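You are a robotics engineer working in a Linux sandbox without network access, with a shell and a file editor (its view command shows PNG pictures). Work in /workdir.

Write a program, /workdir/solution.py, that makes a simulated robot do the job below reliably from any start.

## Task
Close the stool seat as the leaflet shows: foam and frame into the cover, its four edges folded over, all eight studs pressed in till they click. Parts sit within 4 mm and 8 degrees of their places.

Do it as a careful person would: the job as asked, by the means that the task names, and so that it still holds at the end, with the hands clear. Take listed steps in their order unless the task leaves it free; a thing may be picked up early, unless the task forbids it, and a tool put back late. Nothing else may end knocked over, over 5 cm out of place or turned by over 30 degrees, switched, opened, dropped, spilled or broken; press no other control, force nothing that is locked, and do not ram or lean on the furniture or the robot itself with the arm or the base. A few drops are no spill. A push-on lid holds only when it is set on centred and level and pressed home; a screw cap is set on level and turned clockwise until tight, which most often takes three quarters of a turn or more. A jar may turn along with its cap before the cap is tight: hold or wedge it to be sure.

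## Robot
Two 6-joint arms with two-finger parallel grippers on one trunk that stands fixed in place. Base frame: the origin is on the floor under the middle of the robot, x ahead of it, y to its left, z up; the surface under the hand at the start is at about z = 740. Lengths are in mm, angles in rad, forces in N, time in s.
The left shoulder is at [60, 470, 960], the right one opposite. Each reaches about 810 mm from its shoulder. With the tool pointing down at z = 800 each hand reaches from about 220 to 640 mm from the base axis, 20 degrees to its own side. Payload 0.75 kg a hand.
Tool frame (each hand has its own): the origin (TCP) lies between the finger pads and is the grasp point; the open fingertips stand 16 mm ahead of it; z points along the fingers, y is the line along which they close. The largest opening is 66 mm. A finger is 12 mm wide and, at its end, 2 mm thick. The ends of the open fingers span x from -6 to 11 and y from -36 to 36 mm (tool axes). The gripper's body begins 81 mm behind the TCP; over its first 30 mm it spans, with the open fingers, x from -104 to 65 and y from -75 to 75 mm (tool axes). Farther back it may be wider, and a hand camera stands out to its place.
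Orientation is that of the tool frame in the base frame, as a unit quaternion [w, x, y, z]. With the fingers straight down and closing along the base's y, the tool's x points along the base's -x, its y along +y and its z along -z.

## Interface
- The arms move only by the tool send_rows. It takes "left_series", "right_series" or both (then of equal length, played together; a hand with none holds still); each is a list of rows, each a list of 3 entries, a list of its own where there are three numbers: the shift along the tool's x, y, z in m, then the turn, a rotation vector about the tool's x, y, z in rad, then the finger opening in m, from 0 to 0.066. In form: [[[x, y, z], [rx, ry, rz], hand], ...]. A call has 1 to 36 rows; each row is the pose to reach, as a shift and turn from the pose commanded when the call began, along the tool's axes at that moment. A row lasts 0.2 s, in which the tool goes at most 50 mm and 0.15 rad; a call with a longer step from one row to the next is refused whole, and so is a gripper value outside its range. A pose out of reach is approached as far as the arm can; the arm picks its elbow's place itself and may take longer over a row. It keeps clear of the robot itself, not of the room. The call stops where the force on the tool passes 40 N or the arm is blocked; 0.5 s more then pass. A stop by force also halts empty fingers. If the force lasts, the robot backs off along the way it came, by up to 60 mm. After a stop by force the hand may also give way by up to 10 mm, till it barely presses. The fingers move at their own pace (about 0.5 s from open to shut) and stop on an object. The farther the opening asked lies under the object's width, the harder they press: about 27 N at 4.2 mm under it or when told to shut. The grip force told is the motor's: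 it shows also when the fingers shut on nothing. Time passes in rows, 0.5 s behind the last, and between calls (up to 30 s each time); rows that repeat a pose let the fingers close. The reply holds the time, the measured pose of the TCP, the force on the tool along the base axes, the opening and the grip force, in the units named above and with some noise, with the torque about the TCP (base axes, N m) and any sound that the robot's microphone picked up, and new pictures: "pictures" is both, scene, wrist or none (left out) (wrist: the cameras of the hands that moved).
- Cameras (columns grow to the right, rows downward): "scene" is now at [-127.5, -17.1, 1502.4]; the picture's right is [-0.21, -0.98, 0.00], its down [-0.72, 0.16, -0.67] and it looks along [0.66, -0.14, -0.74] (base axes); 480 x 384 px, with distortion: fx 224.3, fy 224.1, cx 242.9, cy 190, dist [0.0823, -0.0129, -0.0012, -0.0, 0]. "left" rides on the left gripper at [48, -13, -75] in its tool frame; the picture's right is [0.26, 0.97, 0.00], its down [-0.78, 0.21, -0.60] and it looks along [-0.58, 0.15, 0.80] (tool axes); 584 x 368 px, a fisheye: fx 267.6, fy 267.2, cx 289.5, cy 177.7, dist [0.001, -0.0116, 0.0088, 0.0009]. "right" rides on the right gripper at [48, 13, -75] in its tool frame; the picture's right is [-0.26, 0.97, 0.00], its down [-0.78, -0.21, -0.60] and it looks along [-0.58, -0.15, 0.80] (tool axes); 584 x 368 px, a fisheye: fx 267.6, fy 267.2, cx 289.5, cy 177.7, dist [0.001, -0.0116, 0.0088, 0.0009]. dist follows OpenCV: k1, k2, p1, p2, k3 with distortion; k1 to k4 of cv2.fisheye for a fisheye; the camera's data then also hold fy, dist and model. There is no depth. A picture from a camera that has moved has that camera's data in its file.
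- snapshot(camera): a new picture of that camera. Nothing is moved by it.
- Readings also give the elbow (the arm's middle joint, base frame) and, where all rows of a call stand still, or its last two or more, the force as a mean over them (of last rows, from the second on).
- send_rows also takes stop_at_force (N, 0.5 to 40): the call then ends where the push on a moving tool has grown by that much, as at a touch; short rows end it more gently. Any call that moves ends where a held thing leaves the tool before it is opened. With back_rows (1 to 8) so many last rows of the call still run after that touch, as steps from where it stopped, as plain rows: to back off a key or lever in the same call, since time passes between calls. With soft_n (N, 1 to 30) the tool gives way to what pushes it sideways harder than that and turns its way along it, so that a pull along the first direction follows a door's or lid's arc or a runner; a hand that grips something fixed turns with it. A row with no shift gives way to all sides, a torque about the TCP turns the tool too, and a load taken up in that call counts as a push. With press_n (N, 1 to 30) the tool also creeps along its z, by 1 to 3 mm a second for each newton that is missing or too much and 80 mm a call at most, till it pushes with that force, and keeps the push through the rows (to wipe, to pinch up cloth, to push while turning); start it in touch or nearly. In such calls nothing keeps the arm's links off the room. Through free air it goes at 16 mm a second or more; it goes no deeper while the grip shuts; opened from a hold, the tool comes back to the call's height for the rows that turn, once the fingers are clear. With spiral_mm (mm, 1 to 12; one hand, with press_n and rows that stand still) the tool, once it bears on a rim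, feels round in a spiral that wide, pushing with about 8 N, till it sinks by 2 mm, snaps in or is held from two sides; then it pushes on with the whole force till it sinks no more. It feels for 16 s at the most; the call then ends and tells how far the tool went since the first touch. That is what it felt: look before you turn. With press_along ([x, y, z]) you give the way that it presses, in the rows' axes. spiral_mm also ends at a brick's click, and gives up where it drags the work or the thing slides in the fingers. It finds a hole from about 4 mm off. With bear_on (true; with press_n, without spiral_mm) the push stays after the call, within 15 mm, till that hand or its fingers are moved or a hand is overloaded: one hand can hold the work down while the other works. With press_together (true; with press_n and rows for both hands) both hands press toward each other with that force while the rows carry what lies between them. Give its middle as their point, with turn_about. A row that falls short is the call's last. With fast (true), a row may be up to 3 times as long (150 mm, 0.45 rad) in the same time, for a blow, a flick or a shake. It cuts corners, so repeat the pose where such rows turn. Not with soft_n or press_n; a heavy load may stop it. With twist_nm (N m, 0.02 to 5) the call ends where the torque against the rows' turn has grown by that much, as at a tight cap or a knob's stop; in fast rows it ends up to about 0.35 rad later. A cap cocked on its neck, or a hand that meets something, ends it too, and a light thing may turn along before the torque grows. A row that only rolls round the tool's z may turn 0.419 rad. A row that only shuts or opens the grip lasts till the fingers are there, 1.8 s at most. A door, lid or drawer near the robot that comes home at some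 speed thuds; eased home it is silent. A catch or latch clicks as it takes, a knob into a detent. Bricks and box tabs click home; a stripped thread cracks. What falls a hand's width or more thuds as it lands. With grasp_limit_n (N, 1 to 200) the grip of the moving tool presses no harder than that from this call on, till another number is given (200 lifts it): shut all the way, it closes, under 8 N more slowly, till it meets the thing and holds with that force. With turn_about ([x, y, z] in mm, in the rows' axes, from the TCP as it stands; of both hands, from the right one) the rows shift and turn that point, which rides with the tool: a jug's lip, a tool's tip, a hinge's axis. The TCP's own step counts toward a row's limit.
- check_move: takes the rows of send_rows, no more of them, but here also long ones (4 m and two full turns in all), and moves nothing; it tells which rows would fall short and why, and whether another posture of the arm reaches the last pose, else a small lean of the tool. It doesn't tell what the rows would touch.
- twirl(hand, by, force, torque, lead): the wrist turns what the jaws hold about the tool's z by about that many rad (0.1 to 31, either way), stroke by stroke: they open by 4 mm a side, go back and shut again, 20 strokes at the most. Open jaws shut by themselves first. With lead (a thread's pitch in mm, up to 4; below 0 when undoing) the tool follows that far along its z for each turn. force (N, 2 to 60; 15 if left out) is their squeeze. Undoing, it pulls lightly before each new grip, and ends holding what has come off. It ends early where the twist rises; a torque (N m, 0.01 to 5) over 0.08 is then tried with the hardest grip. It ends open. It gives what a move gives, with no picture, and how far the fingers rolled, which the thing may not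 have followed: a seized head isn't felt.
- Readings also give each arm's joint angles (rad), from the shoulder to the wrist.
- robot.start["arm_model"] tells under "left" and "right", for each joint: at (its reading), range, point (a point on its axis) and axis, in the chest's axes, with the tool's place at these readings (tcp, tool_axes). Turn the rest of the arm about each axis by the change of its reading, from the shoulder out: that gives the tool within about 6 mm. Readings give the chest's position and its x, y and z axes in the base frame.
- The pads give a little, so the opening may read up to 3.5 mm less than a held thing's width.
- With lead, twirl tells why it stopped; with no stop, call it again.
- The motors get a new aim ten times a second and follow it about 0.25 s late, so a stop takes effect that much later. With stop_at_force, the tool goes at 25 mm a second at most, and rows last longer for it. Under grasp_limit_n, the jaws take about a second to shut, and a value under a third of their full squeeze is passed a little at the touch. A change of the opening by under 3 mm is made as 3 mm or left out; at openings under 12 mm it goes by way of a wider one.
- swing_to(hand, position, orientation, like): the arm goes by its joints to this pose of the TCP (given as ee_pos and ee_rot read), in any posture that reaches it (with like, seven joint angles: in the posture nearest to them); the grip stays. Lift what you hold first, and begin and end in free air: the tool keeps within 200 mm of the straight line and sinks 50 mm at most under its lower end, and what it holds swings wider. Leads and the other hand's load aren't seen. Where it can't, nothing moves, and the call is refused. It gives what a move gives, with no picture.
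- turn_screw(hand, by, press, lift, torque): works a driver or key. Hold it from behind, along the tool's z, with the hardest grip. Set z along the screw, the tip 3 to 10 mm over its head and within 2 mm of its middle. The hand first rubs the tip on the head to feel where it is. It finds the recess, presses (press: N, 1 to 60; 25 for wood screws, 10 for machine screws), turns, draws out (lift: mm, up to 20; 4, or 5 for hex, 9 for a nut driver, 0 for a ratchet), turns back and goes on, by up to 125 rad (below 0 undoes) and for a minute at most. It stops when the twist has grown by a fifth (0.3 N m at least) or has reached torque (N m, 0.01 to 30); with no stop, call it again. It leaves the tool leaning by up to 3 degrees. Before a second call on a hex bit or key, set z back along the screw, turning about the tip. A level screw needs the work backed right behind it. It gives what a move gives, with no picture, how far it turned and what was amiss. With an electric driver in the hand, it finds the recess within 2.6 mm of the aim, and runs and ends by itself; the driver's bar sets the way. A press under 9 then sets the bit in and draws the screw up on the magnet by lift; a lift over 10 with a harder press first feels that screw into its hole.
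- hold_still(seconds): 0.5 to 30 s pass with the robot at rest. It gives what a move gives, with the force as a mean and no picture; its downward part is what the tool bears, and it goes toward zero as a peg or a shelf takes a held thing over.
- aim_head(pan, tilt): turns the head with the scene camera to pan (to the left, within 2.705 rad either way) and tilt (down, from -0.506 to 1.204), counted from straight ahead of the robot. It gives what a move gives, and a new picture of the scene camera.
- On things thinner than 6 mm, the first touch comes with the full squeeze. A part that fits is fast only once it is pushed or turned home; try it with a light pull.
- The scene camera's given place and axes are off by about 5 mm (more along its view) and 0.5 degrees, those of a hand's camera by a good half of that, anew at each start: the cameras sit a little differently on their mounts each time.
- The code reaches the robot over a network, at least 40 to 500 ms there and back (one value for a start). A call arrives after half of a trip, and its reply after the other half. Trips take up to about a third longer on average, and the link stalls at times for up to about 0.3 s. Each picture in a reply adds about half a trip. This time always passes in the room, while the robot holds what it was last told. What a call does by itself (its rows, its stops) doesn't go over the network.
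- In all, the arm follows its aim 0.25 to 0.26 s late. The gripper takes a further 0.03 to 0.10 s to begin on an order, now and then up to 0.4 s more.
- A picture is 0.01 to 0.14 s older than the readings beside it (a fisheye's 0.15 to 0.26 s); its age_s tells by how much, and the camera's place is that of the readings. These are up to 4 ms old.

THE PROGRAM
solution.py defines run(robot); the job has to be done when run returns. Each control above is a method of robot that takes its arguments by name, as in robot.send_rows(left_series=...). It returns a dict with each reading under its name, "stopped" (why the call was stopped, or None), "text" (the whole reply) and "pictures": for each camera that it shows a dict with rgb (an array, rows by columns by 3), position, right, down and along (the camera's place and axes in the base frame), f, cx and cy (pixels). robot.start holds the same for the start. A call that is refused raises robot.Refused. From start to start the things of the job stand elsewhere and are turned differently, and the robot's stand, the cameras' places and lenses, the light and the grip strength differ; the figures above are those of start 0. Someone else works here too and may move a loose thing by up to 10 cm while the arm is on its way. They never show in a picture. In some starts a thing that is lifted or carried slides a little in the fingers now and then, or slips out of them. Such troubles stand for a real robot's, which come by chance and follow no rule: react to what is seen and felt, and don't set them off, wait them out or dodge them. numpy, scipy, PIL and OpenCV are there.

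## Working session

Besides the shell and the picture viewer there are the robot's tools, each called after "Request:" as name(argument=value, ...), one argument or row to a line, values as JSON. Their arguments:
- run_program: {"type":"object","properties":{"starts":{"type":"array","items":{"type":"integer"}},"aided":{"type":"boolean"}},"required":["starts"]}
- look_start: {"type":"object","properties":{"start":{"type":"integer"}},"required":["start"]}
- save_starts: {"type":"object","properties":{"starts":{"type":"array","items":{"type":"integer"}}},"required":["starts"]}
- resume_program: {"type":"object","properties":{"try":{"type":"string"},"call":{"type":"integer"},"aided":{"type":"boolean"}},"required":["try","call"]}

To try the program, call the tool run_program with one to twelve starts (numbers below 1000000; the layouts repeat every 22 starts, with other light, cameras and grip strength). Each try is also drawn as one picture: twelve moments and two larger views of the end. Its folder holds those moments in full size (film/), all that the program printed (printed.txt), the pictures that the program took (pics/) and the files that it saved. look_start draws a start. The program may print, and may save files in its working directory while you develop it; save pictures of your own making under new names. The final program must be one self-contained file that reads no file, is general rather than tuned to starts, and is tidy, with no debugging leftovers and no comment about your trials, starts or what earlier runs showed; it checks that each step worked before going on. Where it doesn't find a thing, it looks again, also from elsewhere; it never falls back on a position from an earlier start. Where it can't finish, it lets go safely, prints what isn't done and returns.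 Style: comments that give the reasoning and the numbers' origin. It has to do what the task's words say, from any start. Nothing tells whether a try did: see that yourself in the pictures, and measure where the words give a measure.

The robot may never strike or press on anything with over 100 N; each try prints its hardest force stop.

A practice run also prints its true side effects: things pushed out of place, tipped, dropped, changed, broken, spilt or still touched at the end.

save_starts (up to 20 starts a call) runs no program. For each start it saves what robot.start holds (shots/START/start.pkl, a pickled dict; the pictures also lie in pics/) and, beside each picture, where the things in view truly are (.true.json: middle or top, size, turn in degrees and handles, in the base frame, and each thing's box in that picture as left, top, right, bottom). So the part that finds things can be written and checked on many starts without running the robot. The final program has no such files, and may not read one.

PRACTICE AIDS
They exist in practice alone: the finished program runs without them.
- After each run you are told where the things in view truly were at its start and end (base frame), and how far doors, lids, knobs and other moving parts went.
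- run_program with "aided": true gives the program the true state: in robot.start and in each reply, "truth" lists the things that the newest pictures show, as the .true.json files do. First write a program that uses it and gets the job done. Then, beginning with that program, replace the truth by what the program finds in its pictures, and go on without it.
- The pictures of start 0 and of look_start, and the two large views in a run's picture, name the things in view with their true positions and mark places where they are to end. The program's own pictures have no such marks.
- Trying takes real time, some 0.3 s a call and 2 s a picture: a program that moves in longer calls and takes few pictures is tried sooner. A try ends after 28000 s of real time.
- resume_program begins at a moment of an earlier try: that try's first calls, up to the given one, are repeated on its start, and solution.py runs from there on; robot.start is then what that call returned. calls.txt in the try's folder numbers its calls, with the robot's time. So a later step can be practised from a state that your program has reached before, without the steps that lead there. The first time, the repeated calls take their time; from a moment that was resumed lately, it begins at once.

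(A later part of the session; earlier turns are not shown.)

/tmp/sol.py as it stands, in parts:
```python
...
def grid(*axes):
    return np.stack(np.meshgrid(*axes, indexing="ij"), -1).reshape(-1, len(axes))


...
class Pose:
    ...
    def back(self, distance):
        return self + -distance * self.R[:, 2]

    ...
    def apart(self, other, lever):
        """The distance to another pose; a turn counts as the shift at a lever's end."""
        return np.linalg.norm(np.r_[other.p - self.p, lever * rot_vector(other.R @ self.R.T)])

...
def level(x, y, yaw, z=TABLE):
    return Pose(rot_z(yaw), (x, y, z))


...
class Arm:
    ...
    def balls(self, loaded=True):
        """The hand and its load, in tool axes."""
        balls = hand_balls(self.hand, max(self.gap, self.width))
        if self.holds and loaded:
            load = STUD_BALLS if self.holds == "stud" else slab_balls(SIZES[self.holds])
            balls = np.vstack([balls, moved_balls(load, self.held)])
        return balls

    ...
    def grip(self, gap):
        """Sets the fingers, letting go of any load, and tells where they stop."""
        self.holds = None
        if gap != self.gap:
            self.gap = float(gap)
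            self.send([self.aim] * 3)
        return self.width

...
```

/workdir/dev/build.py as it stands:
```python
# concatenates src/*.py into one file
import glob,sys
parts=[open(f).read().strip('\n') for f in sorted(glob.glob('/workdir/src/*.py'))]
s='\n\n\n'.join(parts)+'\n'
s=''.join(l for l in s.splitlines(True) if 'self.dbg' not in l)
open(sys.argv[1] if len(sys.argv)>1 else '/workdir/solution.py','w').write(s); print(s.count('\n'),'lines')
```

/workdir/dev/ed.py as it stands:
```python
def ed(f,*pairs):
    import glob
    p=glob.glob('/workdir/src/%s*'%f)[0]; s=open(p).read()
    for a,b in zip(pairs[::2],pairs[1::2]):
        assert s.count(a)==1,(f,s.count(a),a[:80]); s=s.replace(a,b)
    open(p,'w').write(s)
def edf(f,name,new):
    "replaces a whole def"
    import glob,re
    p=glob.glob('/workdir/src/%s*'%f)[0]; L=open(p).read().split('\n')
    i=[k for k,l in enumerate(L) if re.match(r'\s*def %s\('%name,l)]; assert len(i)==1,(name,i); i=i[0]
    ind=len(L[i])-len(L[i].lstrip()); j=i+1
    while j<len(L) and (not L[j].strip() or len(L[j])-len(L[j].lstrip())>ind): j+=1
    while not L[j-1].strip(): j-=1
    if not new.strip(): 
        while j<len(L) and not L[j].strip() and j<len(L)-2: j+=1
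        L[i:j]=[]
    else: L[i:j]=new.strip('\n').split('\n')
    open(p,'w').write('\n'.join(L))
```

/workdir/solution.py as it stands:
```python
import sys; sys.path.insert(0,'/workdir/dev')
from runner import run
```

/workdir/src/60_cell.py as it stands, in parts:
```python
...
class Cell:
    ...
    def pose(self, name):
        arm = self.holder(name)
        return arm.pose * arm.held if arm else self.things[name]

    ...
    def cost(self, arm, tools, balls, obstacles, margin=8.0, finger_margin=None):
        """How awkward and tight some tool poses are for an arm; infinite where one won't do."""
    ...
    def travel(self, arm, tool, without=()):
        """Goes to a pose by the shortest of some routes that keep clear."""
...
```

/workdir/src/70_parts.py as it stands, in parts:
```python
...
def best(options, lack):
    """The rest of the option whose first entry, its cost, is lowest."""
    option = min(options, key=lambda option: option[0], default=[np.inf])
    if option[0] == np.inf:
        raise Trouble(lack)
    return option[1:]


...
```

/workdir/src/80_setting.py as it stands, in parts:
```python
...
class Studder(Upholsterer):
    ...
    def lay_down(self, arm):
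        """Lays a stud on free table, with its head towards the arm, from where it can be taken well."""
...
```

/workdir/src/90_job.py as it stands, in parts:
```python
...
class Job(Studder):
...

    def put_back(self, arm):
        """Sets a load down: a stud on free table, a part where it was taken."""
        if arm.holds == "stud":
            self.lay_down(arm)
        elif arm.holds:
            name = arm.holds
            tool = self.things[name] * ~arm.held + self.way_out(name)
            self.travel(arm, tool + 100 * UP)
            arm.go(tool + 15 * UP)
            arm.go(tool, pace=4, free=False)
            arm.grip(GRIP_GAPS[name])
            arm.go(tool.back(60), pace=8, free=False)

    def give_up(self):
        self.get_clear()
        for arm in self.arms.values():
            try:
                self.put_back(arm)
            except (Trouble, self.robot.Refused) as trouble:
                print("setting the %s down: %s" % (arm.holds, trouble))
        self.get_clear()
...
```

```bash
cd /workdir; cat > /tmp/e.py <<'EOF'
import sys; sys.path.insert(0,'/workdir/dev')
from ed import *
edf('90','put_back','''
    def put_back(self, arm):
        """Sets a load down on free table; a part as near as may be to where it was taken."""
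        if arm.holds == "stud":
            self.lay_down(arm)
        elif arm.holds:
            name, obstacles, options = arm.holds, self.obstacles(arm, ("table",)), []
            for x, y, k in grid(range(340, 501, 40), range(-480, 481, 40), range(4)):
                place = level(x, y, self.things[name].yaw + k * 90 * DEG)
                tool = place * ~arm.held
                options.append((self.cost(arm, [tool, tool + 100 * UP], arm.balls(), obstacles)
                                + place.apart(self.things[name], 100) / 20, tool))
            tool, = best(options, "no place to put the %s down" % name)
            self.travel(arm, tool + 100 * UP)
            arm.go(tool + 15 * UP)
            arm.go(tool, pace=4, free=False)
            self.things[name] = self.pose(name)
            arm.grip(GRIP_GAPS[name])
            arm.go(tool.back(60), pace=8, free=False)
''')
EOF
python3 /tmp/e.py; python3 dev/build.py /tmp/s.py && python3 -c "import runpy; runpy.run_path('/tmp/s.py')"; cat solution.py
```

```text
2292 lines
import sys; sys.path.insert(0,'/workdir/dev')
from runner import run
```

Request:
run_program(
  starts=[0,1,3,5,6,8,11,12,13,15,16,18],
  aided=true,
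)

```text
start 0: the program ran to its end; ended at 1774 s after 865 calls; force stops 0; side effects: none; picture: runs/058_start0/film.png
truly, at the start (base frame, mm): sewn seat cover middle [382.0, -153.0, 764.0], turned -88.0 degrees; cored foam cushion middle [388.0, 230.0, 760.0], turned 6.0 degrees; webbed stool frame middle [395.0, -487.0, 750.0], turned -13.0 degrees; seat stud middle [641.0, 48.0, 754.0], turned -8.0 degrees; seat stud middle [533.0, 244.0, 754.0], turned 105.0 degrees; seat stud middle [635.0, 194.0, 754.0], turned 98.0 degrees; seat stud middle [711.0, 295.0, 754.0], turned 6.0 degrees; seat stud middle [688.0, -388.0, 754.0], turned 44.0 degrees; seat stud middle [622.0, -252.0, 754.0], turned 161.0 degrees; seat stud middle [735.0, -474.0, 754.0], turned -68.0 degrees; seat stud middle [643.0, -310.0, 754.0], turned 178.0 degrees; notched rail middle [468.0, 685.0, 764.0], turned -90.0 degrees; right cover edge middle [389.0, -313.0, 790.0], turned to 132.0 degrees (shut 0.0, open 140.0); long cleat middle [403.0, 772.0, 746.0], turned -90.0 degrees; back cover edge middle [527.0, -147.0, 790.0], turned to 132.0 degrees (shut 0.0, open 140.0); front cover edge middle [236.0, -159.0, 790.0], turned to 132.0 degrees (shut 0.0, open 140.0)
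truly, at the end (base frame, mm): sewn seat cover middle [373.0, -3.0, 764.0], turned -90.0 degrees; cored foam cushion middle [374.0, -3.0, 764.0], turned -90.0 degrees; webbed stool frame middle [374.0, -2.0, 794.0], turned 90.0 degrees; seat stud middle [476.0, 69.0, 806.0], turned -42.0 degrees; seat stud middle [272.0, 68.0, 806.0], turned 144.0 degrees; seat stud middle [432.0, 115.0, 806.0], turned 94.0 degrees; seat stud middle [316.0, 115.0, 806.0], turned 3.0 degrees; seat stud middle [317.0, -119.0, 806.0], turned 160.0 degrees; seat stud middle [433.0, -119.0, 806.0], turned -171.0 degrees; seat stud middle [272.0, -72.0, 806.0], turned -42.0 degrees; seat stud middle [476.0, -71.0, 806.0], turned -154.0 degrees; stud block middle [596.0, -460.0, 752.0], turned -90.0 degrees; notched rail middle [468.0, 685.0, 764.0], turned -90.0 degrees; right cover edge middle [374.0, -131.0, 803.0], turned to -0.0 degrees (shut 0.0, open 140.0); left cover edge middle [373.0, 125.0, 803.0], turned to -0.0 degrees (shut 0.0, open 140.0); long cleat middle [403.0, 772.0, 746.0], turned -90.0 degrees
truly, parts that move: right cover edge turns from 0 (shut) to 140 (open) degrees: 132 at the start, -0 to 132.8 on the way, -0 at the end; back cover edge turns from 0 (shut) to 140 (open) degrees: 132 at the start, -0 to 132.6 on the way, -0 at the end; front cover edge turns from 0 (shut) to 140 (open) degrees: 132 at the start, -0 to 132.4 on the way, -0 at the end; left cover edge turns from 0 (shut) to 140 (open) degrees: 132 at the start, -0 to 132.7 on the way, -0 at the end
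setting a stud: a stud is harder to get at than it seemed
setting a stud: a stud is not where it was
pressing a stud: a stud is not in its hole
setting a stud: a stud is not where it was
pressing a stud: a stud is not in its hole
setting a stud: a stud is not where it was
pressing a stud: a stud is not in its hole
setting a stud: a stud is not where it was
snaps 8 clicked {0, 1, 2, 3, 4, 5, 6, 7}
calls 865 pics 167 real 1475 s cpu 70

start 1: the program ran to its end; ended at 1689 s after 797 calls; force stops 0; side effects: none; picture: runs/058_start1/film.png
truly, at the start (base frame, mm): sewn seat cover middle [418.0, -10.0, 764.0], turned -86.0 degrees; cored foam cushion middle [391.0, 292.0, 760.0], turned -1.0 degrees; webbed stool frame middle [410.0, -327.0, 750.0], turned -2.0 degrees; seat stud middle [640.0, 139.0, 754.0], turned 67.0 degrees; seat stud middle [564.0, 260.0, 754.0], turned -17.0 degrees; seat stud middle [698.0, -532.0, 754.0], turned -106.0 degrees; seat stud middle [580.0, -196.0, 754.0], turned -95.0 degrees; seat stud middle [713.0, -410.0, 754.0], turned 43.0 degrees; left cover edge middle [408.0, 151.0, 790.0], turned to 132.0 degrees (shut 0.0, open 140.0); front cover edge middle [273.0, -19.0, 790.0], turned to 132.0 degrees (shut 0.0, open 140.0); right cover edge middle [428.0, -170.0, 790.0], turned to 132.0 degrees (shut 0.0, open 140.0); back cover edge middle [564.0, -1.0, 790.0], turned to 132.0 degrees (shut 0.0, open 140.0); stud block middle [596.0, -360.0, 752.0], turned -90.0 degrees; stud block middle [596.0, 300.0, 752.0], turned -90.0 degrees
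truly, at the end (base frame, mm): sewn seat cover middle [366.0, 6.0, 764.0], turned -88.0 degrees; cored foam cushion middle [366.0, 5.0, 764.0], turned -88.0 degrees; webbed stool frame middle [367.0, 7.0, 794.0], turned -88.0 degrees; seat stud middle [305.0, 122.0, 806.0], turned 148.0 degrees; seat stud middle [467.0, 80.0, 806.0], turned 61.0 degrees; seat stud middle [421.0, 126.0, 806.0], turned 104.0 degrees; seat stud middle [263.0, 73.0, 806.0], turned -39.0 degrees; seat stud middle [268.0, -67.0, 806.0], turned -74.0 degrees; seat stud middle [429.0, -108.0, 806.0], turned -73.0 degrees; seat stud middle [314.0, -112.0, 806.0], turned 23.0 degrees; seat stud middle [472.0, -59.0, 806.0], turned 149.0 degrees; left cover edge middle [361.0, 134.0, 803.0], turned to -0.0 degrees (shut 0.0, open 140.0); stud block middle [596.0, -360.0, 752.0], turned -90.0 degrees; right cover edge middle [371.0, -121.0, 803.0], turned to -0.0 degrees (shut 0.0, open 140.0); stud block middle [596.0, 300.0, 752.0], turned -90.0 degrees; notched rail middle [468.0, 785.0, 764.0], turned -90.0 degrees
truly, parts that move: left cover edge turns from 0 (shut) to 140 (open) degrees: 132 at the start, -0 to 132.6 on the way, -0 at the end; front cover edge turns from 0 (shut) to 140 (open) degrees: 132 at the start, -0 to 132.3 on the way, -0 at the end; right cover edge turns from 0 (shut) to 140 (open) degrees: 132 at the start, -0 to 132.7 on the way, -0 at the end; back cover edge turns from 0 (shut) to 140 (open) degrees: 132 at the start, -0 to 132.5 on the way, -0 at the end
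setting a stud: a stud is not where it was
setting a stud: a stud is harder to get at than it seemed
setting a stud: a stud is not where it was
setting a stud: a stud is not where it was
setting a stud: a stud is harder to get at than it seemed
setting a stud: an eyelet does not show
setting a stud: the stud does not show in the fingers
setting a stud: the stud does not show in the fingers
setting a stud: a stud is not in its hole
setting a stud: no loose stud is to be seen
snaps 8 clicked {0, 1, 2, 3, 4, 5, 6, 7}
calls 797 pics 164 real 1373 s cpu 69

start 3: the program ran to its end; ended at 1433 s after 724 calls; force stops 0; side effects: none; picture: runs/058_start3/film.png
truly, at the start (base frame, mm): sewn seat cover middle [394.0, -57.0, 764.0], turned -101.0 degrees; cored foam cushion middle [360.0, 262.0, 760.0], turned -4.0 degrees; webbed stool frame middle [344.0, -415.0, 750.0], turned -2.0 degrees; seat stud middle [689.0, 220.0, 754.0], turned -39.0 degrees; seat stud middle [613.0, 215.0, 754.0], turned -160.0 degrees; seat stud middle [614.0, 292.0, 754.0], turned -133.0 degrees; seat stud middle [554.0, 158.0, 754.0], turned -42.0 degrees; seat stud middle [692.0, -342.0, 754.0], turned 0.0 degrees; seat stud middle [621.0, -356.0, 754.0], turned -108.0 degrees; seat stud middle [606.0, -290.0, 754.0], turned -31.0 degrees; right cover edge middle [365.0, -215.0, 790.0], turned to 132.0 degrees (shut 0.0, open 140.0); notched rail middle [418.0, 785.0, 764.0], turned -90.0 degrees; front cover edge middle [251.0, -30.0, 790.0], turned to 132.0 degrees (shut 0.0, open 140.0); back cover edge middle [537.0, -84.0, 790.0], turned to 132.0 degrees (shut 0.0, open 140.0); long cleat middle [353.0, 872.0, 746.0], turned -90.0 degrees; stud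 block middle [546.0, -360.0, 752.0], turned -90.0 degrees
truly, at the end (base frame, mm): sewn seat cover middle [366.0, 4.0, 764.0], turned -90.0 degrees; cored foam cushion middle [367.0, 2.0, 764.0], turned -90.0 degrees; webbed stool frame middle [364.0, 6.0, 794.0], turned 90.0 degrees; seat stud middle [263.0, 76.0, 806.0], turned -13.0 degrees; seat stud middle [467.0, 75.0, 806.0], turned 168.0 degrees; seat stud middle [307.0, 123.0, 806.0], turned -77.0 degrees; seat stud middle [423.0, 122.0, 806.0], turned 26.0 degrees; seat stud middle [262.0, -64.0, 806.0], turned -48.0 degrees; seat stud middle [306.0, -111.0, 806.0], turned -7.0 degrees; seat stud middle [466.0, -65.0, 806.0], turned -125.0 degrees; seat stud middle [422.0, -112.0, 806.0], turned 74.0 degrees; stud block middle [546.0, -360.0, 752.0], turned -90.0 degrees; stud block middle [546.0, 300.0, 752.0], turned -90.0 degrees; left cover edge middle [366.0, 132.0, 803.0], turned to -0.0 degrees (shut 0.0, open 140.0); right cover edge middle [365.0, -123.0, 803.0], turned to -0.0 degrees (shut 0.0, open 140.0); notched rail middle [418.0, 785.0, 764.0], turned -90.0 degrees
truly, parts that move: right cover edge turns from 0 (shut) to 140 (open) degrees: 132 at the start, -0 to 132.8 on the way, -0 at the end; front cover edge turns from 0 (shut) to 140 (open) degrees: 132 at the start, -0 to 132.4 on the way, -0 at the end; back cover edge turns from 0 (shut) to 140 (open) degrees: 132 at the start, -0 to 132.5 on the way, -0 at the end; left cover edge turns from 0 (shut) to 140 (open) degrees: 132 at the start, -0 to 132.7 on the way, -0 at the end
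snaps 8 clicked {0, 1, 2, 3, 4, 5, 6, 7}
calls 724 pics 133 real 1179 s cpu 54

start 5: the program ran to its end; ended at 1349 s after 617 calls; force stops 0; side effects: none; picture: runs/058_start5/film.png
truly, at the start (base frame, mm): sewn seat cover middle [395.0, -44.0, 764.0], turned -87.0 degrees; cored foam cushion middle [358.0, 252.0, 760.0], turned 1.0 degrees; webbed stool frame middle [350.0, -344.0, 750.0], turned -5.0 degrees; seat stud middle [546.0, 142.0, 754.0], turned -169.0 degrees; seat stud middle [419.0, 413.0, 754.0], turned -101.0 degrees; seat stud middle [616.0, 126.0, 754.0], turned 36.0 degrees; seat stud middle [505.0, 193.0, 754.0], turned 175.0 degrees; seat stud middle [612.0, -363.0, 754.0], turned 164.0 degrees; seat stud middle [603.0, -203.0, 754.0], turned -97.0 degrees; seat stud middle [691.0, -310.0, 754.0], turned -27.0 degrees; left cover edge middle [387.0, 117.0, 790.0], turned to 132.0 degrees (shut 0.0, open 140.0); right cover edge middle [402.0, -204.0, 790.0], turned to 132.0 degrees (shut 0.0, open 140.0); front cover edge middle [249.0, -50.0, 790.0], turned to 132.0 degrees (shut 0.0, open 140.0); stud block middle [546.0, -360.0, 752.0], turned -90.0 degrees; back cover edge middle [540.0, -37.0, 790.0], turned to 132.0 degrees (shut 0.0, open 140.0); stud block middle [564.0, 286.0, 752.0], turned -85.0 degrees
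truly, at the end (base frame, mm): sewn seat cover middle [370.0, -2.0, 764.0], turned -90.0 degrees; cored foam cushion middle [372.0, -1.0, 764.0], turned -90.0 degrees; webbed stool frame middle [369.0, -1.0, 794.0], turned -90.0 degrees; seat stud middle [310.0, 116.0, 807.0], turned 84.0 degrees; seat stud middle [470.0, 69.0, 807.0], turned 0.0 degrees; seat stud middle [349.0, 347.0, 750.0], turned 61.0 degrees; seat stud middle [427.0, -118.0, 807.0], turned -168.0 degrees; seat stud middle [311.0, -118.0, 807.0], turned 107.0 degrees; seat stud middle [471.0, -71.0, 807.0], turned -113.0 degrees; seat stud middle [265.0, -71.0, 810.0], turned 44.0 degrees; stud block middle [546.0, -360.0, 752.0], turned -90.0 degrees; right cover edge middle [370.0, -130.0, 803.0], turned to -0.0 degrees (shut 0.0, open 140.0); left cover edge middle [369.0, 126.0, 803.0], turned to -0.0 degrees (shut 0.0, open 140.0); stud block middle [564.0, 286.0, 752.0], turned -85.0 degrees; notched rail middle [418.0, 785.0, 764.0], turned -90.0 degrees
truly, parts that move: left cover edge turns from 0 (shut) to 140 (open) degrees: 132 at the start, -0 to 132.6 on the way, -0 at the end; right cover edge turns from 0 (shut) to 140 (open) degrees: 132 at the start, -0 to 132.7 on the way, -0 at the end; front cover edge turns from 0 (shut) to 140 (open) degrees: 132 at the start, -0 to 132.3 on the way, 10 at the end; back cover edge turns from 0 (shut) to 140 (open) degrees: 132 at the start, -0 to 132.5 on the way, -0 at the end
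setting a stud: an eyelet does not show
setting a stud: the stud does not show in the fingers
setting a stud: the stud does not show in the fingers
setting a stud: the stud does not show in the fingers
setting a stud: the stud does not show in the fingers
setting a stud: an eyelet does not show
setting a stud: the stud does not show in the fingers
setting a stud: the stud does not show in the fingers
setting a stud: an eyelet does not show
setting a stud: the stud does not show in the fingers
setting a stud: an eyelet does not show
setting a stud: the stud does not show in the fingers
NOT DONE setting a stud
snaps 0 clicked set()
calls 617 pics 149 real 1055 s cpu 59

start 6: the program ran to its end; ended at 1723 s after 789 calls; force stops 0; side effects: none; picture: runs/058_start6/film.png
truly, at the start (base frame, mm): sewn seat cover middle [378.0, -67.0, 764.0], turned -91.0 degrees; cored foam cushion middle [352.0, 225.0, 760.0], turned 5.0 degrees; webbed stool frame middle [326.0, -389.0, 750.0], turned -3.0 degrees; seat stud middle [555.0, 129.0, 754.0], turned 94.0 degrees; seat stud middle [728.0, 268.0, 754.0], turned 87.0 degrees; seat stud middle [605.0, 276.0, 754.0], turned -161.0 degrees; seat stud middle [571.0, -146.0, 754.0], turned 77.0 degrees; seat stud middle [604.0, -395.0, 754.0], turned -162.0 degrees; seat stud middle [580.0, -302.0, 754.0], turned 74.0 degrees; seat stud middle [625.0, -399.0, 754.0], turned 81.0 degrees; left cover edge middle [381.0, 94.0, 790.0], turned to 132.0 degrees (shut 0.0, open 140.0); front cover edge middle [232.0, -64.0, 790.0], turned to 132.0 degrees (shut 0.0, open 140.0); back cover edge middle [523.0, -69.0, 790.0], turned to 132.0 degrees (shut 0.0, open 140.0); right cover edge middle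 [375.0, -227.0, 790.0], turned to 132.0 degrees (shut 0.0, open 140.0); stud block middle [545.0, -429.0, 752.0], turned -78.0 degrees; stud block middle [546.0, 250.0, 752.0], turned -90.0 degrees
truly, at the end (base frame, mm): sewn seat cover middle [376.0, -14.0, 764.0], turned -92.0 degrees; cored foam cushion middle [377.0, -16.0, 764.0], turned 88.0 degrees; webbed stool frame middle [377.0, -14.0, 794.0], turned -92.0 degrees; seat stud middle [439.0, 101.0, 806.0], turned 179.0 degrees; seat stud middle [278.0, 59.0, 806.0], turned -114.0 degrees; seat stud middle [323.0, 104.0, 806.0], turned 77.0 degrees; seat stud middle [481.0, 52.0, 806.0], turned 138.0 degrees; seat stud middle [273.0, -81.0, 806.0], turned 7.0 degrees; seat stud middle [315.0, -129.0, 806.0], turned -155.0 degrees; seat stud middle [477.0, -88.0, 806.0], turned 44.0 degrees; seat stud middle [431.0, -133.0, 806.0], turned 122.0 degrees; stud block middle [545.0, -429.0, 752.0], turned -78.0 degrees; right cover edge middle [372.0, -141.0, 803.0], turned to -0.0 degrees (shut 0.0, open 140.0); stud block middle [546.0, 250.0, 752.0], turned -90.0 degrees; left cover edge middle [380.0, 114.0, 803.0], turned to -0.0 degrees (shut 0.0, open 140.0); notched rail middle [418.0, 735.0, 764.0], turned -90.0 degrees
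truly, parts that move: left cover edge turns from 0 (shut) to 140 (open) degrees: 132 at the start, -0 to 132.7 on the way, -0 at the end; front cover edge turns from 0 (shut) to 140 (open) degrees: 132 at the start, -0 to 132.4 on the way, -0 at the end; back cover edge turns from 0 (shut) to 140 (open) degrees: 132 at the start, -0 to 132.5 on the way, -0 at the end; right cover edge turns from 0 (shut) to 140 (open) degrees: 132 at the start, -0 to 132.8 on the way, -0 at the end
setting a stud: a stud is harder to get at than it seemed
pressing a stud: a stud is not in its hole
setting a stud: no loose stud is to be seen
snaps 8 clicked {0, 1, 2, 3, 4, 5, 6, 7}
calls 789 pics 156 real 1391 s cpu 68

start 8: the program ran to its end; ended at 1723 s after 723 calls; force stops 0; side effects: none; picture: runs/058_start8/film.png
truly, at the start (base frame, mm): sewn seat cover middle [461.0, -52.0, 764.0], turned -89.0 degrees; cored foam cushion middle [387.0, 305.0, 760.0], turned 7.0 degrees; webbed stool frame middle [377.0, -413.0, 750.0], turned -2.0 degrees; seat stud middle [721.0, 304.0, 754.0], turned -158.0 degrees; seat stud middle [533.0, -395.0, 750.0], turned 88.0 degrees; seat stud middle [750.0, -403.0, 754.0], turned 82.0 degrees; seat stud middle [643.0, -177.0, 754.0], turned -118.0 degrees; seat stud middle [639.0, -414.0, 754.0], turned -101.0 degrees; right cover edge middle [464.0, -212.0, 790.0], turned to 132.0 degrees (shut 0.0, open 140.0); front cover edge middle [315.0, -55.0, 790.0], turned to 132.0 degrees (shut 0.0, open 140.0); notched rail middle [468.0, 785.0, 764.0], turned -90.0 degrees; back cover edge middle [606.0, -49.0, 790.0], turned to 132.0 degrees (shut 0.0, open 140.0); long cleat middle [403.0, 872.0, 746.0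], turned -90.0 degrees; stud block middle [577.0, -386.0, 752.0], turned -97.0 degrees; left cover edge middle [457.0, 108.0, 790.0], turned to 132.0 degrees (shut 0.0, open 140.0)
truly, at the end (base frame, mm): sewn seat cover middle [375.0, -3.0, 764.0], turned -92.0 degrees; cored foam cushion middle [377.0, -5.0, 764.0], turned -92.0 degrees; webbed stool frame middle [376.0, -2.0, 794.0], turned 88.0 degrees; seat stud middle [480.0, 65.0, 806.0], turned -100.0 degrees; seat stud middle [276.0, 71.0, 806.0], turned -85.0 degrees; seat stud middle [321.0, 116.0, 806.0], turned 118.0 degrees; seat stud middle [437.0, 113.0, 806.0], turned -32.0 degrees; seat stud middle [315.0, -117.0, 806.0], turned -41.0 degrees; seat stud middle [272.0, -69.0, 806.0], turned -131.0 degrees; seat stud middle [431.0, -121.0, 806.0], turned -125.0 degrees; seat stud middle [476.0, -75.0, 806.0], turned -16.0 degrees; stud block middle [577.0, -386.0, 752.0], turned -97.0 degrees; right cover edge middle [372.0, -131.0, 803.0], turned to -0.0 degrees (shut 0.0, open 140.0); left cover edge middle [379.0, 125.0, 803.0], turned to -0.0 degrees (shut 0.0, open 140.0); stud block middle [596.0, 300.0, 752.0], turned -90.0 degrees; notched rail middle [468.0, 785.0, 764.0], turned -90.0 degrees
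truly, parts that move: right cover edge turns from 0 (shut) to 140 (open) degrees: 132 at the start, -0 to 132.8 on the way, -0 at the end; front cover edge turns from 0 (shut) to 140 (open) degrees: 132 at the start, -0 to 132.4 on the way, -0 at the end; back cover edge turns from 0 (shut) to 140 (open) degrees: 132 at the start, -0 to 132.6 on the way, -0 at the end; left cover edge turns from 0 (shut) to 140 (open) degrees: 132 at the start, -0 to 132.7 on the way, -0 at the end
folding an edge: the edge has not stayed down
setting a stud: a stud is not where it was
snaps 8 clicked {0, 1, 2, 3, 4, 5, 6, 7}
calls 723 pics 138 real 1380 s cpu 57

start 11: the program ran to its end; ended at 1657 s after 816 calls; force stops 0; side effects: none; picture: runs/058_start11/film.png
truly, at the start (base frame, mm): sewn seat cover middle [378.0, -65.0, 764.0], turned -92.0 degrees; cored foam cushion middle [403.0, 260.0, 760.0], turned 8.0 degrees; webbed stool frame middle [403.0, -382.0, 750.0], turned -2.0 degrees; seat stud middle [738.0, 324.0, 754.0], turned -102.0 degrees; seat stud middle [675.0, -368.0, 754.0], turned 46.0 degrees; seat stud middle [695.0, -549.0, 754.0], turned -50.0 degrees; seat stud middle [749.0, -329.0, 754.0], turned -42.0 degrees; seat stud middle [637.0, -559.0, 754.0], turned -135.0 degrees; right cover edge middle [372.0, -225.0, 790.0], turned to 132.0 degrees (shut 0.0, open 140.0); notched rail middle [468.0, 735.0, 764.0], turned -90.0 degrees; long cleat middle [403.0, 822.0, 746.0], turned -90.0 degrees; stud block middle [596.0, -410.0, 752.0], turned -90.0 degrees; back cover edge middle [523.0, -70.0, 790.0], turned to 132.0 degrees (shut 0.0, open 140.0); front cover edge middle [232.0, -59.0, 790.0], turned to 132.0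 degrees (shut 0.0, open 140.0); leaflet middle [691.0, -75.0, 873.0], turned -92.0 degrees
truly, at the end (base frame, mm): sewn seat cover middle [367.0, -1.0, 764.0], turned -91.0 degrees; cored foam cushion middle [367.0, -2.0, 764.0], turned -91.0 degrees; webbed stool frame middle [367.0, -1.0, 794.0], turned 89.0 degrees; seat stud middle [311.0, 117.0, 806.0], turned -85.0 degrees; seat stud middle [470.0, 67.0, 806.0], turned -94.0 degrees; seat stud middle [266.0, 71.0, 806.0], turned -99.0 degrees; seat stud middle [423.0, -120.0, 806.0], turned 9.0 degrees; seat stud middle [468.0, -73.0, 806.0], turned -7.0 degrees; seat stud middle [307.0, -117.0, 806.0], turned 18.0 degrees; seat stud middle [264.0, -69.0, 806.0], turned 7.0 degrees; left cover edge middle [370.0, 127.0, 803.0], turned to -0.0 degrees (shut 0.0, open 140.0); right cover edge middle [365.0, -129.0, 803.0], turned to -0.0 degrees (shut 0.0, open 140.0); stud block middle [596.0, -410.0, 752.0], turned -90.0 degrees; notched rail middle [468.0, 735.0, 764.0], turned -90.0 degrees; stud block middle [596.0, 250.0, 752.0], turned -90.0 degrees
truly, parts that move: right cover edge turns from 0 (shut) to 140 (open) degrees: 132 at the start, -0 to 132.7 on the way, -0 at the end; back cover edge turns from 0 (shut) to 140 (open) degrees: 132 at the start, -0 to 132.5 on the way, -0 at the end; front cover edge turns from 0 (shut) to 140 (open) degrees: 132 at the start, -0 to 132.3 on the way, -0 at the end; left cover edge turns from 0 (shut) to 140 (open) degrees: 132 at the start, -0 to 132.6 on the way, -0 at the end
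putting the foam in: the foam is not where it was
setting a stud: a stud is not where it was
getting clear: a place is out of the right arm's reach
setting a stud: a stud is not in its hole
setting a stud: no loose stud is to be seen
pressing a stud: the cover is not where it was
snaps 8 clicked {0, 1, 2, 3, 4, 5, 6, 7}
calls 816 pics 146 real 1371 s cpu 60

start 12: the program ran to its end; ended at 1448 s after 731 calls; force stops 0; side effects: none; picture: runs/058_start12/film.png
truly, at the start (base frame, mm): sewn seat cover middle [420.0, -38.0, 764.0], turned 101.0 degrees; cored foam cushion middle [379.0, 298.0, 760.0], turned 100.0 degrees; webbed stool frame middle [385.0, -383.0, 750.0], turned 6.0 degrees; seat stud middle [615.0, 387.0, 754.0], turned 119.0 degrees; seat stud middle [659.0, -471.0, 754.0], turned 36.0 degrees; seat stud middle [713.0, -420.0, 754.0], turned 82.0 degrees; seat stud middle [774.0, -322.0, 754.0], turned 87.0 degrees; seat stud middle [646.0, -411.0, 754.0], turned -98.0 degrees; left cover edge middle [451.0, -196.0, 790.0], turned to 132.1 degrees (shut 0.0, open 140.0); notched rail middle [468.0, 735.0, 764.0], turned -90.0 degrees; back cover edge middle [278.0, -66.0, 790.0], turned to 132.1 degrees (shut 0.0, open 140.0); long cleat middle [403.0, 822.0, 746.0], turned -90.0 degrees; front cover edge middle [563.0, -11.0, 790.0], turned to 132.1 degrees (shut 0.0, open 140.0); stud block middle [596.0, -410.0, 752.0], turned -90.0 degrees; right cover edge middle [390.0, 119.0, 790.0], turned to 132.1 degrees (shut 0.0, open 140.0)
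truly, at the end (base frame, mm): sewn seat cover middle [371.0, -9.0, 764.0], turned 90.0 degrees; cored foam cushion middle [372.0, -9.0, 764.0], turned -90.0 degrees; webbed stool frame middle [372.0, -8.0, 794.0], turned -90.0 degrees; seat stud middle [269.0, 61.0, 806.0], turned -106.0 degrees; seat stud middle [313.0, 109.0, 806.0], turned 131.0 degrees; seat stud middle [429.0, 110.0, 806.0], turned 74.0 degrees; seat stud middle [473.0, 63.0, 806.0], turned 147.0 degrees; seat stud middle [474.0, -77.0, 806.0], turned 38.0 degrees; seat stud middle [314.0, -125.0, 806.0], turned 47.0 degrees; seat stud middle [270.0, -79.0, 806.0], turned -169.0 degrees; seat stud middle [430.0, -124.0, 806.0], turned 15.0 degrees; stud block middle [596.0, -410.0, 752.0], turned -90.0 degrees; left cover edge middle [372.0, -137.0, 803.0], turned to -0.0 degrees (shut 0.0, open 140.0); right cover edge middle [370.0, 119.0, 803.0], turned to -0.0 degrees (shut 0.0, open 140.0); notched rail middle [468.0, 735.0, 764.0], turned -90.0 degrees; stud block middle [595.0, 250.0, 752.0], turned -90.0 degrees
truly, parts that move: left cover edge turns from 0 (shut) to 140 (open) degrees: 132.1 at the start, -0 to 132.8 on the way, -0 at the end; back cover edge turns from 0 (shut) to 140 (open) degrees: 132.1 at the start, -0 to 132.5 on the way, -0 at the end; front cover edge turns from 0 (shut) to 140 (open) degrees: 132.1 at the start, -0 to 132.6 on the way, -0 at the end; right cover edge turns from 0 (shut) to 140 (open) degrees: 132.1 at the start, -0 to 132.7 on the way, -0 at the end
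putting the frame in: the cover is not where it was
setting a stud: a stud is harder to get at than it seemed
setting a stud: the stud does not show in the fingers
snaps 8 clicked {0, 1, 2, 3, 4, 5, 6, 7}
calls 731 pics 137 real 1209 s cpu 57

start 13: the program ran to its end; ended at 333 s after 151 calls; force stops 0; side effects: none; picture: runs/058_start13/film.png
truly, at the start (base frame, mm): sewn seat cover middle [364.0, 16.0, 764.0], turned -90.0 degrees; cored foam cushion middle [350.0, 349.0, 760.0], turned 5.0 degrees; webbed stool frame middle [365.0, -323.0, 750.0], turned -2.0 degrees; seat stud middle [676.0, 377.0, 754.0], turned -17.0 degrees; seat stud middle [557.0, 160.0, 754.0], turned 128.0 degrees; seat stud middle [682.0, 250.0, 754.0], turned -131.0 degrees; seat stud middle [629.0, -308.0, 754.0], turned 122.0 degrees; seat stud middle [670.0, -375.0, 754.0], turned -61.0 degrees; seat stud middle [444.0, -503.0, 754.0], turned -151.0 degrees; seat stud middle [555.0, -214.0, 754.0], turned -75.0 degrees; left cover edge middle [365.0, 177.0, 790.0], turned to 132.0 degrees (shut 0.0, open 140.0); right cover edge middle [363.0, -144.0, 790.0], turned to 132.0 degrees (shut 0.0, open 140.0); front cover edge middle [219.0, 17.0, 790.0], turned to 132.0 degrees (shut 0.0, open 140.0); back cover edge middle [510.0, 15.0, 790.0], turned to 132.0 degrees (shut 0.0, open 140.0); stud block middle [546.0, -360.0, 752.0], turned -90.0 degrees; stud block middle [546.0, 300.0, 752.0], turned -90.0 degrees
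truly, at the end (base frame, mm): sewn seat cover middle [364.0, -6.0, 764.0], turned -90.0 degrees; cored foam cushion middle [365.0, -6.0, 764.0], turned -90.0 degrees; webbed stool frame middle [365.0, -5.0, 794.0], turned -90.0 degrees; seat stud middle [529.0, 469.0, 754.0], turned 146.0 degrees; seat stud middle [676.0, 377.0, 754.0], turned -17.0 degrees; seat stud middle [557.0, 160.0, 754.0], turned 128.0 degrees; seat stud middle [682.0, 250.0, 754.0], turned -131.0 degrees; seat stud middle [629.0, -308.0, 754.0], turned 122.0 degrees; seat stud middle [670.0, -375.0, 754.0], turned -61.0 degrees; seat stud middle [444.0, -503.0, 754.0], turned -151.0 degrees; seat stud middle [555.0, -214.0, 754.0], turned -75.0 degrees; stud block middle [546.0, -360.0, 752.0], turned -90.0 degrees; right cover edge middle [363.0, -166.0, 790.0], turned to 132.3 degrees (shut 0.0, open 140.0); left cover edge middle [365.0, 155.0, 790.0], turned to 132.3 degrees (shut 0.0, open 140.0); stud block middle [546.0, 300.0, 752.0], turned -90.0 degrees; notched rail middle [418.0, 785.0, 764.0], turned -90.0 degrees
truly, parts that move: left cover edge turns from 0 (shut) to 140 (open) degrees: 132 at the start, 132 to 132.3 on the way, 132.3 at the end; right cover edge turns from 0 (shut) to 140 (open) degrees: 132 at the start, 132 to 132.3 on the way, 132.3 at the end; front cover edge turns from 0 (shut) to 140 (open) degrees: 132 at the start, 132 to 132.3 on the way, 132.3 at the end; back cover edge turns from 0 (shut) to 140 (open) degrees: 132 at the start, 132 to 132.3 on the way, 132.3 at the end
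folding an edge: an edge is out of reach
folding an edge: an edge is out of reach
folding an edge: an edge is out of reach
folding an edge: an edge is out of reach
NOT DONE folding an edge
snaps 0 clicked set()
calls 151 pics 46 real 247 s cpu 24

start 15: the program ran to its end; ended at 1533 s after 690 calls; force stops 0; side effects: none; picture: runs/058_start15/film.png
truly, at the start (base frame, mm): sewn seat cover middle [376.0, -30.0, 764.0], turned -94.0 degrees; cored foam cushion middle [357.0, 315.0, 760.0], turned 89.0 degrees; webbed stool frame middle [341.0, -367.0, 750.0], turned 6.0 degrees; seat stud middle [593.0, 389.0, 754.0], turned 105.0 degrees; seat stud middle [671.0, 228.0, 754.0], turned 83.0 degrees; seat stud middle [726.0, 245.0, 754.0], turned -38.0 degrees; seat stud middle [519.0, 317.0, 762.0], turned 18.0 degrees; seat stud middle [592.0, -22.0, 754.0], turned 3.0 degrees; seat stud middle [699.0, -440.0, 754.0], turned 5.0 degrees; seat stud middle [599.0, -124.0, 754.0], turned 7.0 degrees; right cover edge middle [364.0, -190.0, 790.0], turned to 132.0 degrees (shut 0.0, open 140.0); front cover edge middle [230.0, -19.0, 790.0], turned to 132.0 degrees (shut 0.0, open 140.0); left cover edge middle [387.0, 130.0, 790.0], turned to 132.0 degrees (shut 0.0, open 140.0); stud block middle [546.0, -360.0, 752.0], turned -90.0 degrees; back cover edge middle [521.0, -40.0, 790.0], turned to 132.0 degrees (shut 0.0, open 140.0); leaflet middle [748.0, -98.0, 873.0], turned -85.0 degrees
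truly, at the end (base frame, mm): sewn seat cover middle [367.0, 5.0, 764.0], turned -88.0 degrees; cored foam cushion middle [368.0, 6.0, 764.0], turned -88.0 degrees; webbed stool frame middle [366.0, 6.0, 794.0], turned -88.0 degrees; seat stud middle [420.0, 124.0, 806.0], turned 62.0 degrees; seat stud middle [466.0, 79.0, 806.0], turned 40.0 degrees; seat stud middle [304.0, 121.0, 806.0], turned -12.0 degrees; seat stud middle [262.0, 73.0, 806.0], turned -16.0 degrees; seat stud middle [427.0, -109.0, 806.0], turned -61.0 degrees; seat stud middle [266.0, -67.0, 806.0], turned 127.0 degrees; seat stud middle [470.0, -61.0, 806.0], turned 2.0 degrees; seat stud middle [311.0, -113.0, 806.0], turned -60.0 degrees; stud block middle [546.0, -360.0, 752.0], turned -90.0 degrees; stud block middle [543.0, 311.0, 752.0], turned -89.0 degrees; left cover edge middle [363.0, 133.0, 803.0], turned to -0.0 degrees (shut 0.0, open 140.0); right cover edge middle [370.0, -123.0, 803.0], turned to -0.0 degrees (shut 0.0, open 140.0); notched rail middle [418.0, 785.0, 764.0], turned -90.0 degrees
truly, parts that move: right cover edge turns from 0 (shut) to 140 (open) degrees: 132 at the start, -0 to 132.7 on the way, -0 at the end; front cover edge turns from 0 (shut) to 140 (open) degrees: 132 at the start, -0 to 132.4 on the way, -0 at the end; left cover edge turns from 0 (shut) to 140 (open) degrees: 132 at the start, -0 to 132.7 on the way, -0 at the end; back cover edge turns from 0 (shut) to 140 (open) degrees: 132 at the start, -0 to 132.6 on the way, -0 at the end
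snaps 8 clicked {0, 1, 2, 3, 4, 5, 6, 7}
calls 690 pics 130 real 1218 s cpu 51

start 16: the program ran to its end; ended at 1595 s after 733 calls; force stops 0; side effects: none; picture: runs/058_start16/film.png
truly, at the start (base frame, mm): sewn seat cover middle [376.0, -111.0, 764.0], turned -96.0 degrees; cored foam cushion middle [393.0, 264.0, 760.0], turned -10.0 degrees; webbed stool frame middle [384.0, -453.0, 750.0], turned 3.0 degrees; seat stud middle [786.0, -364.0, 754.0], turned -153.0 degrees; seat stud middle [648.0, -202.0, 754.0], turned -116.0 degrees; seat stud middle [736.0, -414.0, 754.0], turned 89.0 degrees; notched rail middle [468.0, 735.0, 764.0], turned -90.0 degrees; long cleat middle [403.0, 822.0, 746.0], turned -90.0 degrees; right cover edge middle [360.0, -271.0, 790.0], turned to 132.1 degrees (shut 0.0, open 140.0); front cover edge middle [232.0, -96.0, 790.0], turned to 132.1 degrees (shut 0.0, open 140.0); back cover edge middle [521.0, -126.0, 790.0], turned to 132.1 degrees (shut 0.0, open 140.0); left cover edge middle [393.0, 48.0, 790.0], turned to 132.1 degrees (shut 0.0, open 140.0); stud block middle [596.0, -410.0, 752.0], turned -90.0 degrees
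truly, at the end (base frame, mm): sewn seat cover middle [374.0, -4.0, 764.0], turned -89.0 degrees; cored foam cushion middle [372.0, -3.0, 764.0], turned 91.0 degrees; webbed stool frame middle [374.0, -3.0, 794.0], turned 91.0 degrees; seat stud middle [475.0, 69.0, 806.0], turned 89.0 degrees; seat stud middle [430.0, 115.0, 806.0], turned -35.0 degrees; seat stud middle [314.0, 113.0, 806.0], turned -173.0 degrees; seat stud middle [271.0, 65.0, 806.0], turned 13.0 degrees; seat stud middle [318.0, -121.0, 806.0], turned -45.0 degrees; seat stud middle [274.0, -75.0, 806.0], turned -39.0 degrees; seat stud middle [434.0, -119.0, 806.0], turned -128.0 degrees; seat stud middle [477.0, -71.0, 806.0], turned 105.0 degrees; stud block middle [596.0, -410.0, 752.0], turned -90.0 degrees; right cover edge middle [376.0, -132.0, 803.0], turned to -0.0 degrees (shut 0.0, open 140.0); left cover edge middle [372.0, 124.0, 803.0], turned to -0.0 degrees (shut 0.0, open 140.0); notched rail middle [468.0, 735.0, 764.0], turned -90.0 degrees; stud block middle [596.0, 250.0, 752.0], turned -90.0 degrees
truly, parts that move: right cover edge turns from 0 (shut) to 140 (open) degrees: 132.1 at the start, -0 to 132.8 on the way, -0 at the end; front cover edge turns from 0 (shut) to 140 (open) degrees: 132.1 at the start, -0 to 132.5 on the way, -0 at the end; back cover edge turns from 0 (shut) to 140 (open) degrees: 132.1 at the start, -0 to 132.6 on the way, -0 at the end; left cover edge turns from 0 (shut) to 140 (open) degrees: 132.1 at the start, -0 to 132.5 on the way, -0 at the end
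folding an edge: the edge has not stayed down
setting a stud: a stud is not where it was
snaps 8 clicked {0, 1, 2, 3, 4, 5, 6, 7}
calls 733 pics 141 real 1271 s cpu 60

start 18: the program ran to its end; ended at 588 s after 237 calls; force stops 0; side effects: none; picture: runs/058_start18/film.png
truly, at the start (base frame, mm): sewn seat cover middle [371.0, -11.0, 764.0], turned -95.0 degrees; cored foam cushion middle [361.0, 351.0, 760.0], turned 2.0 degrees; webbed stool frame middle [331.0, -330.0, 750.0], turned -5.0 degrees; seat stud middle [421.0, 183.0, 754.0], turned 140.0 degrees; seat stud middle [673.0, 202.0, 754.0], turned 88.0 degrees; seat stud middle [495.0, 190.0, 754.0], turned 13.0 degrees; seat stud middle [612.0, 186.0, 754.0], turned -65.0 degrees; seat stud middle [519.0, -237.0, 754.0], turned 46.0 degrees; seat stud middle [709.0, -472.0, 754.0], turned 165.0 degrees; seat stud middle [652.0, -375.0, 754.0], turned -142.0 degrees; seat stud middle [645.0, -454.0, 754.0], turned 35.0 degrees; left cover edge middle [384.0, 149.0, 790.0], turned to 132.0 degrees (shut 0.0, open 140.0); right cover edge middle [358.0, -171.0, 790.0], turned to 132.0 degrees (shut 0.0, open 140.0); front cover edge middle [226.0, 1.0, 790.0], turned to 132.0 degrees (shut 0.0, open 140.0); back cover edge middle [516.0, -23.0, 790.0], turned to 132.0 degrees (shut 0.0, open 140.0); stud block middle [546.0, -360.0, 752.0], turned -90.0 degrees
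truly, at the end (base frame, mm): sewn seat cover middle [414.0, 3.0, 764.0], turned -90.0 degrees; cored foam cushion middle [415.0, 5.0, 764.0], turned -90.0 degrees; webbed stool frame middle [310.0, -337.0, 750.0], turned -3.0 degrees; seat stud middle [673.0, 202.0, 754.0], turned 88.0 degrees; seat stud middle [612.0, 186.0, 754.0], turned -65.0 degrees; seat stud middle [519.0, -237.0, 754.0], turned 46.0 degrees; stud block middle [546.0, -360.0, 752.0], turned -90.0 degrees; left cover edge middle [414.0, 164.0, 790.0], turned to 132.2 degrees (shut 0.0, open 140.0); stud block middle [546.0, 300.0, 752.0], turned -90.0 degrees; right cover edge middle [415.0, -157.0, 790.0], turned to 132.2 degrees (shut 0.0, open 140.0); notched rail middle [418.0, 785.0, 764.0], turned -90.0 degrees
truly, parts that move: left cover edge turns from 0 (shut) to 140 (open) degrees: 132 at the start, 132 to 132.2 on the way, 132.2 at the end; right cover edge turns from 0 (shut) to 140 (open) degrees: 132 at the start, 132 to 132.2 on the way, 132.2 at the end; front cover edge turns from 0 (shut) to 140 (open) degrees: 132 at the start, 132 to 132.2 on the way, 132.2 at the end; back cover edge turns from 0 (shut) to 140 (open) degrees: 132 at the start, 132 to 132.2 on the way, 132.2 at the end
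putting the frame in: the frame has slipped out of the fingers
putting the frame in: the frame has slipped out of the fingers
putting the frame in: the frame has slipped out of the fingers
putting the frame in: the frame has slipped out of the fingers
putting the frame in: the frame has slipped out of the fingers
putting the frame in: the frame has slipped out of the fingers
NOT DONE putting the frame in
snaps 0 clicked set()
calls 237 pics 71 real 433 s cpu 47
```

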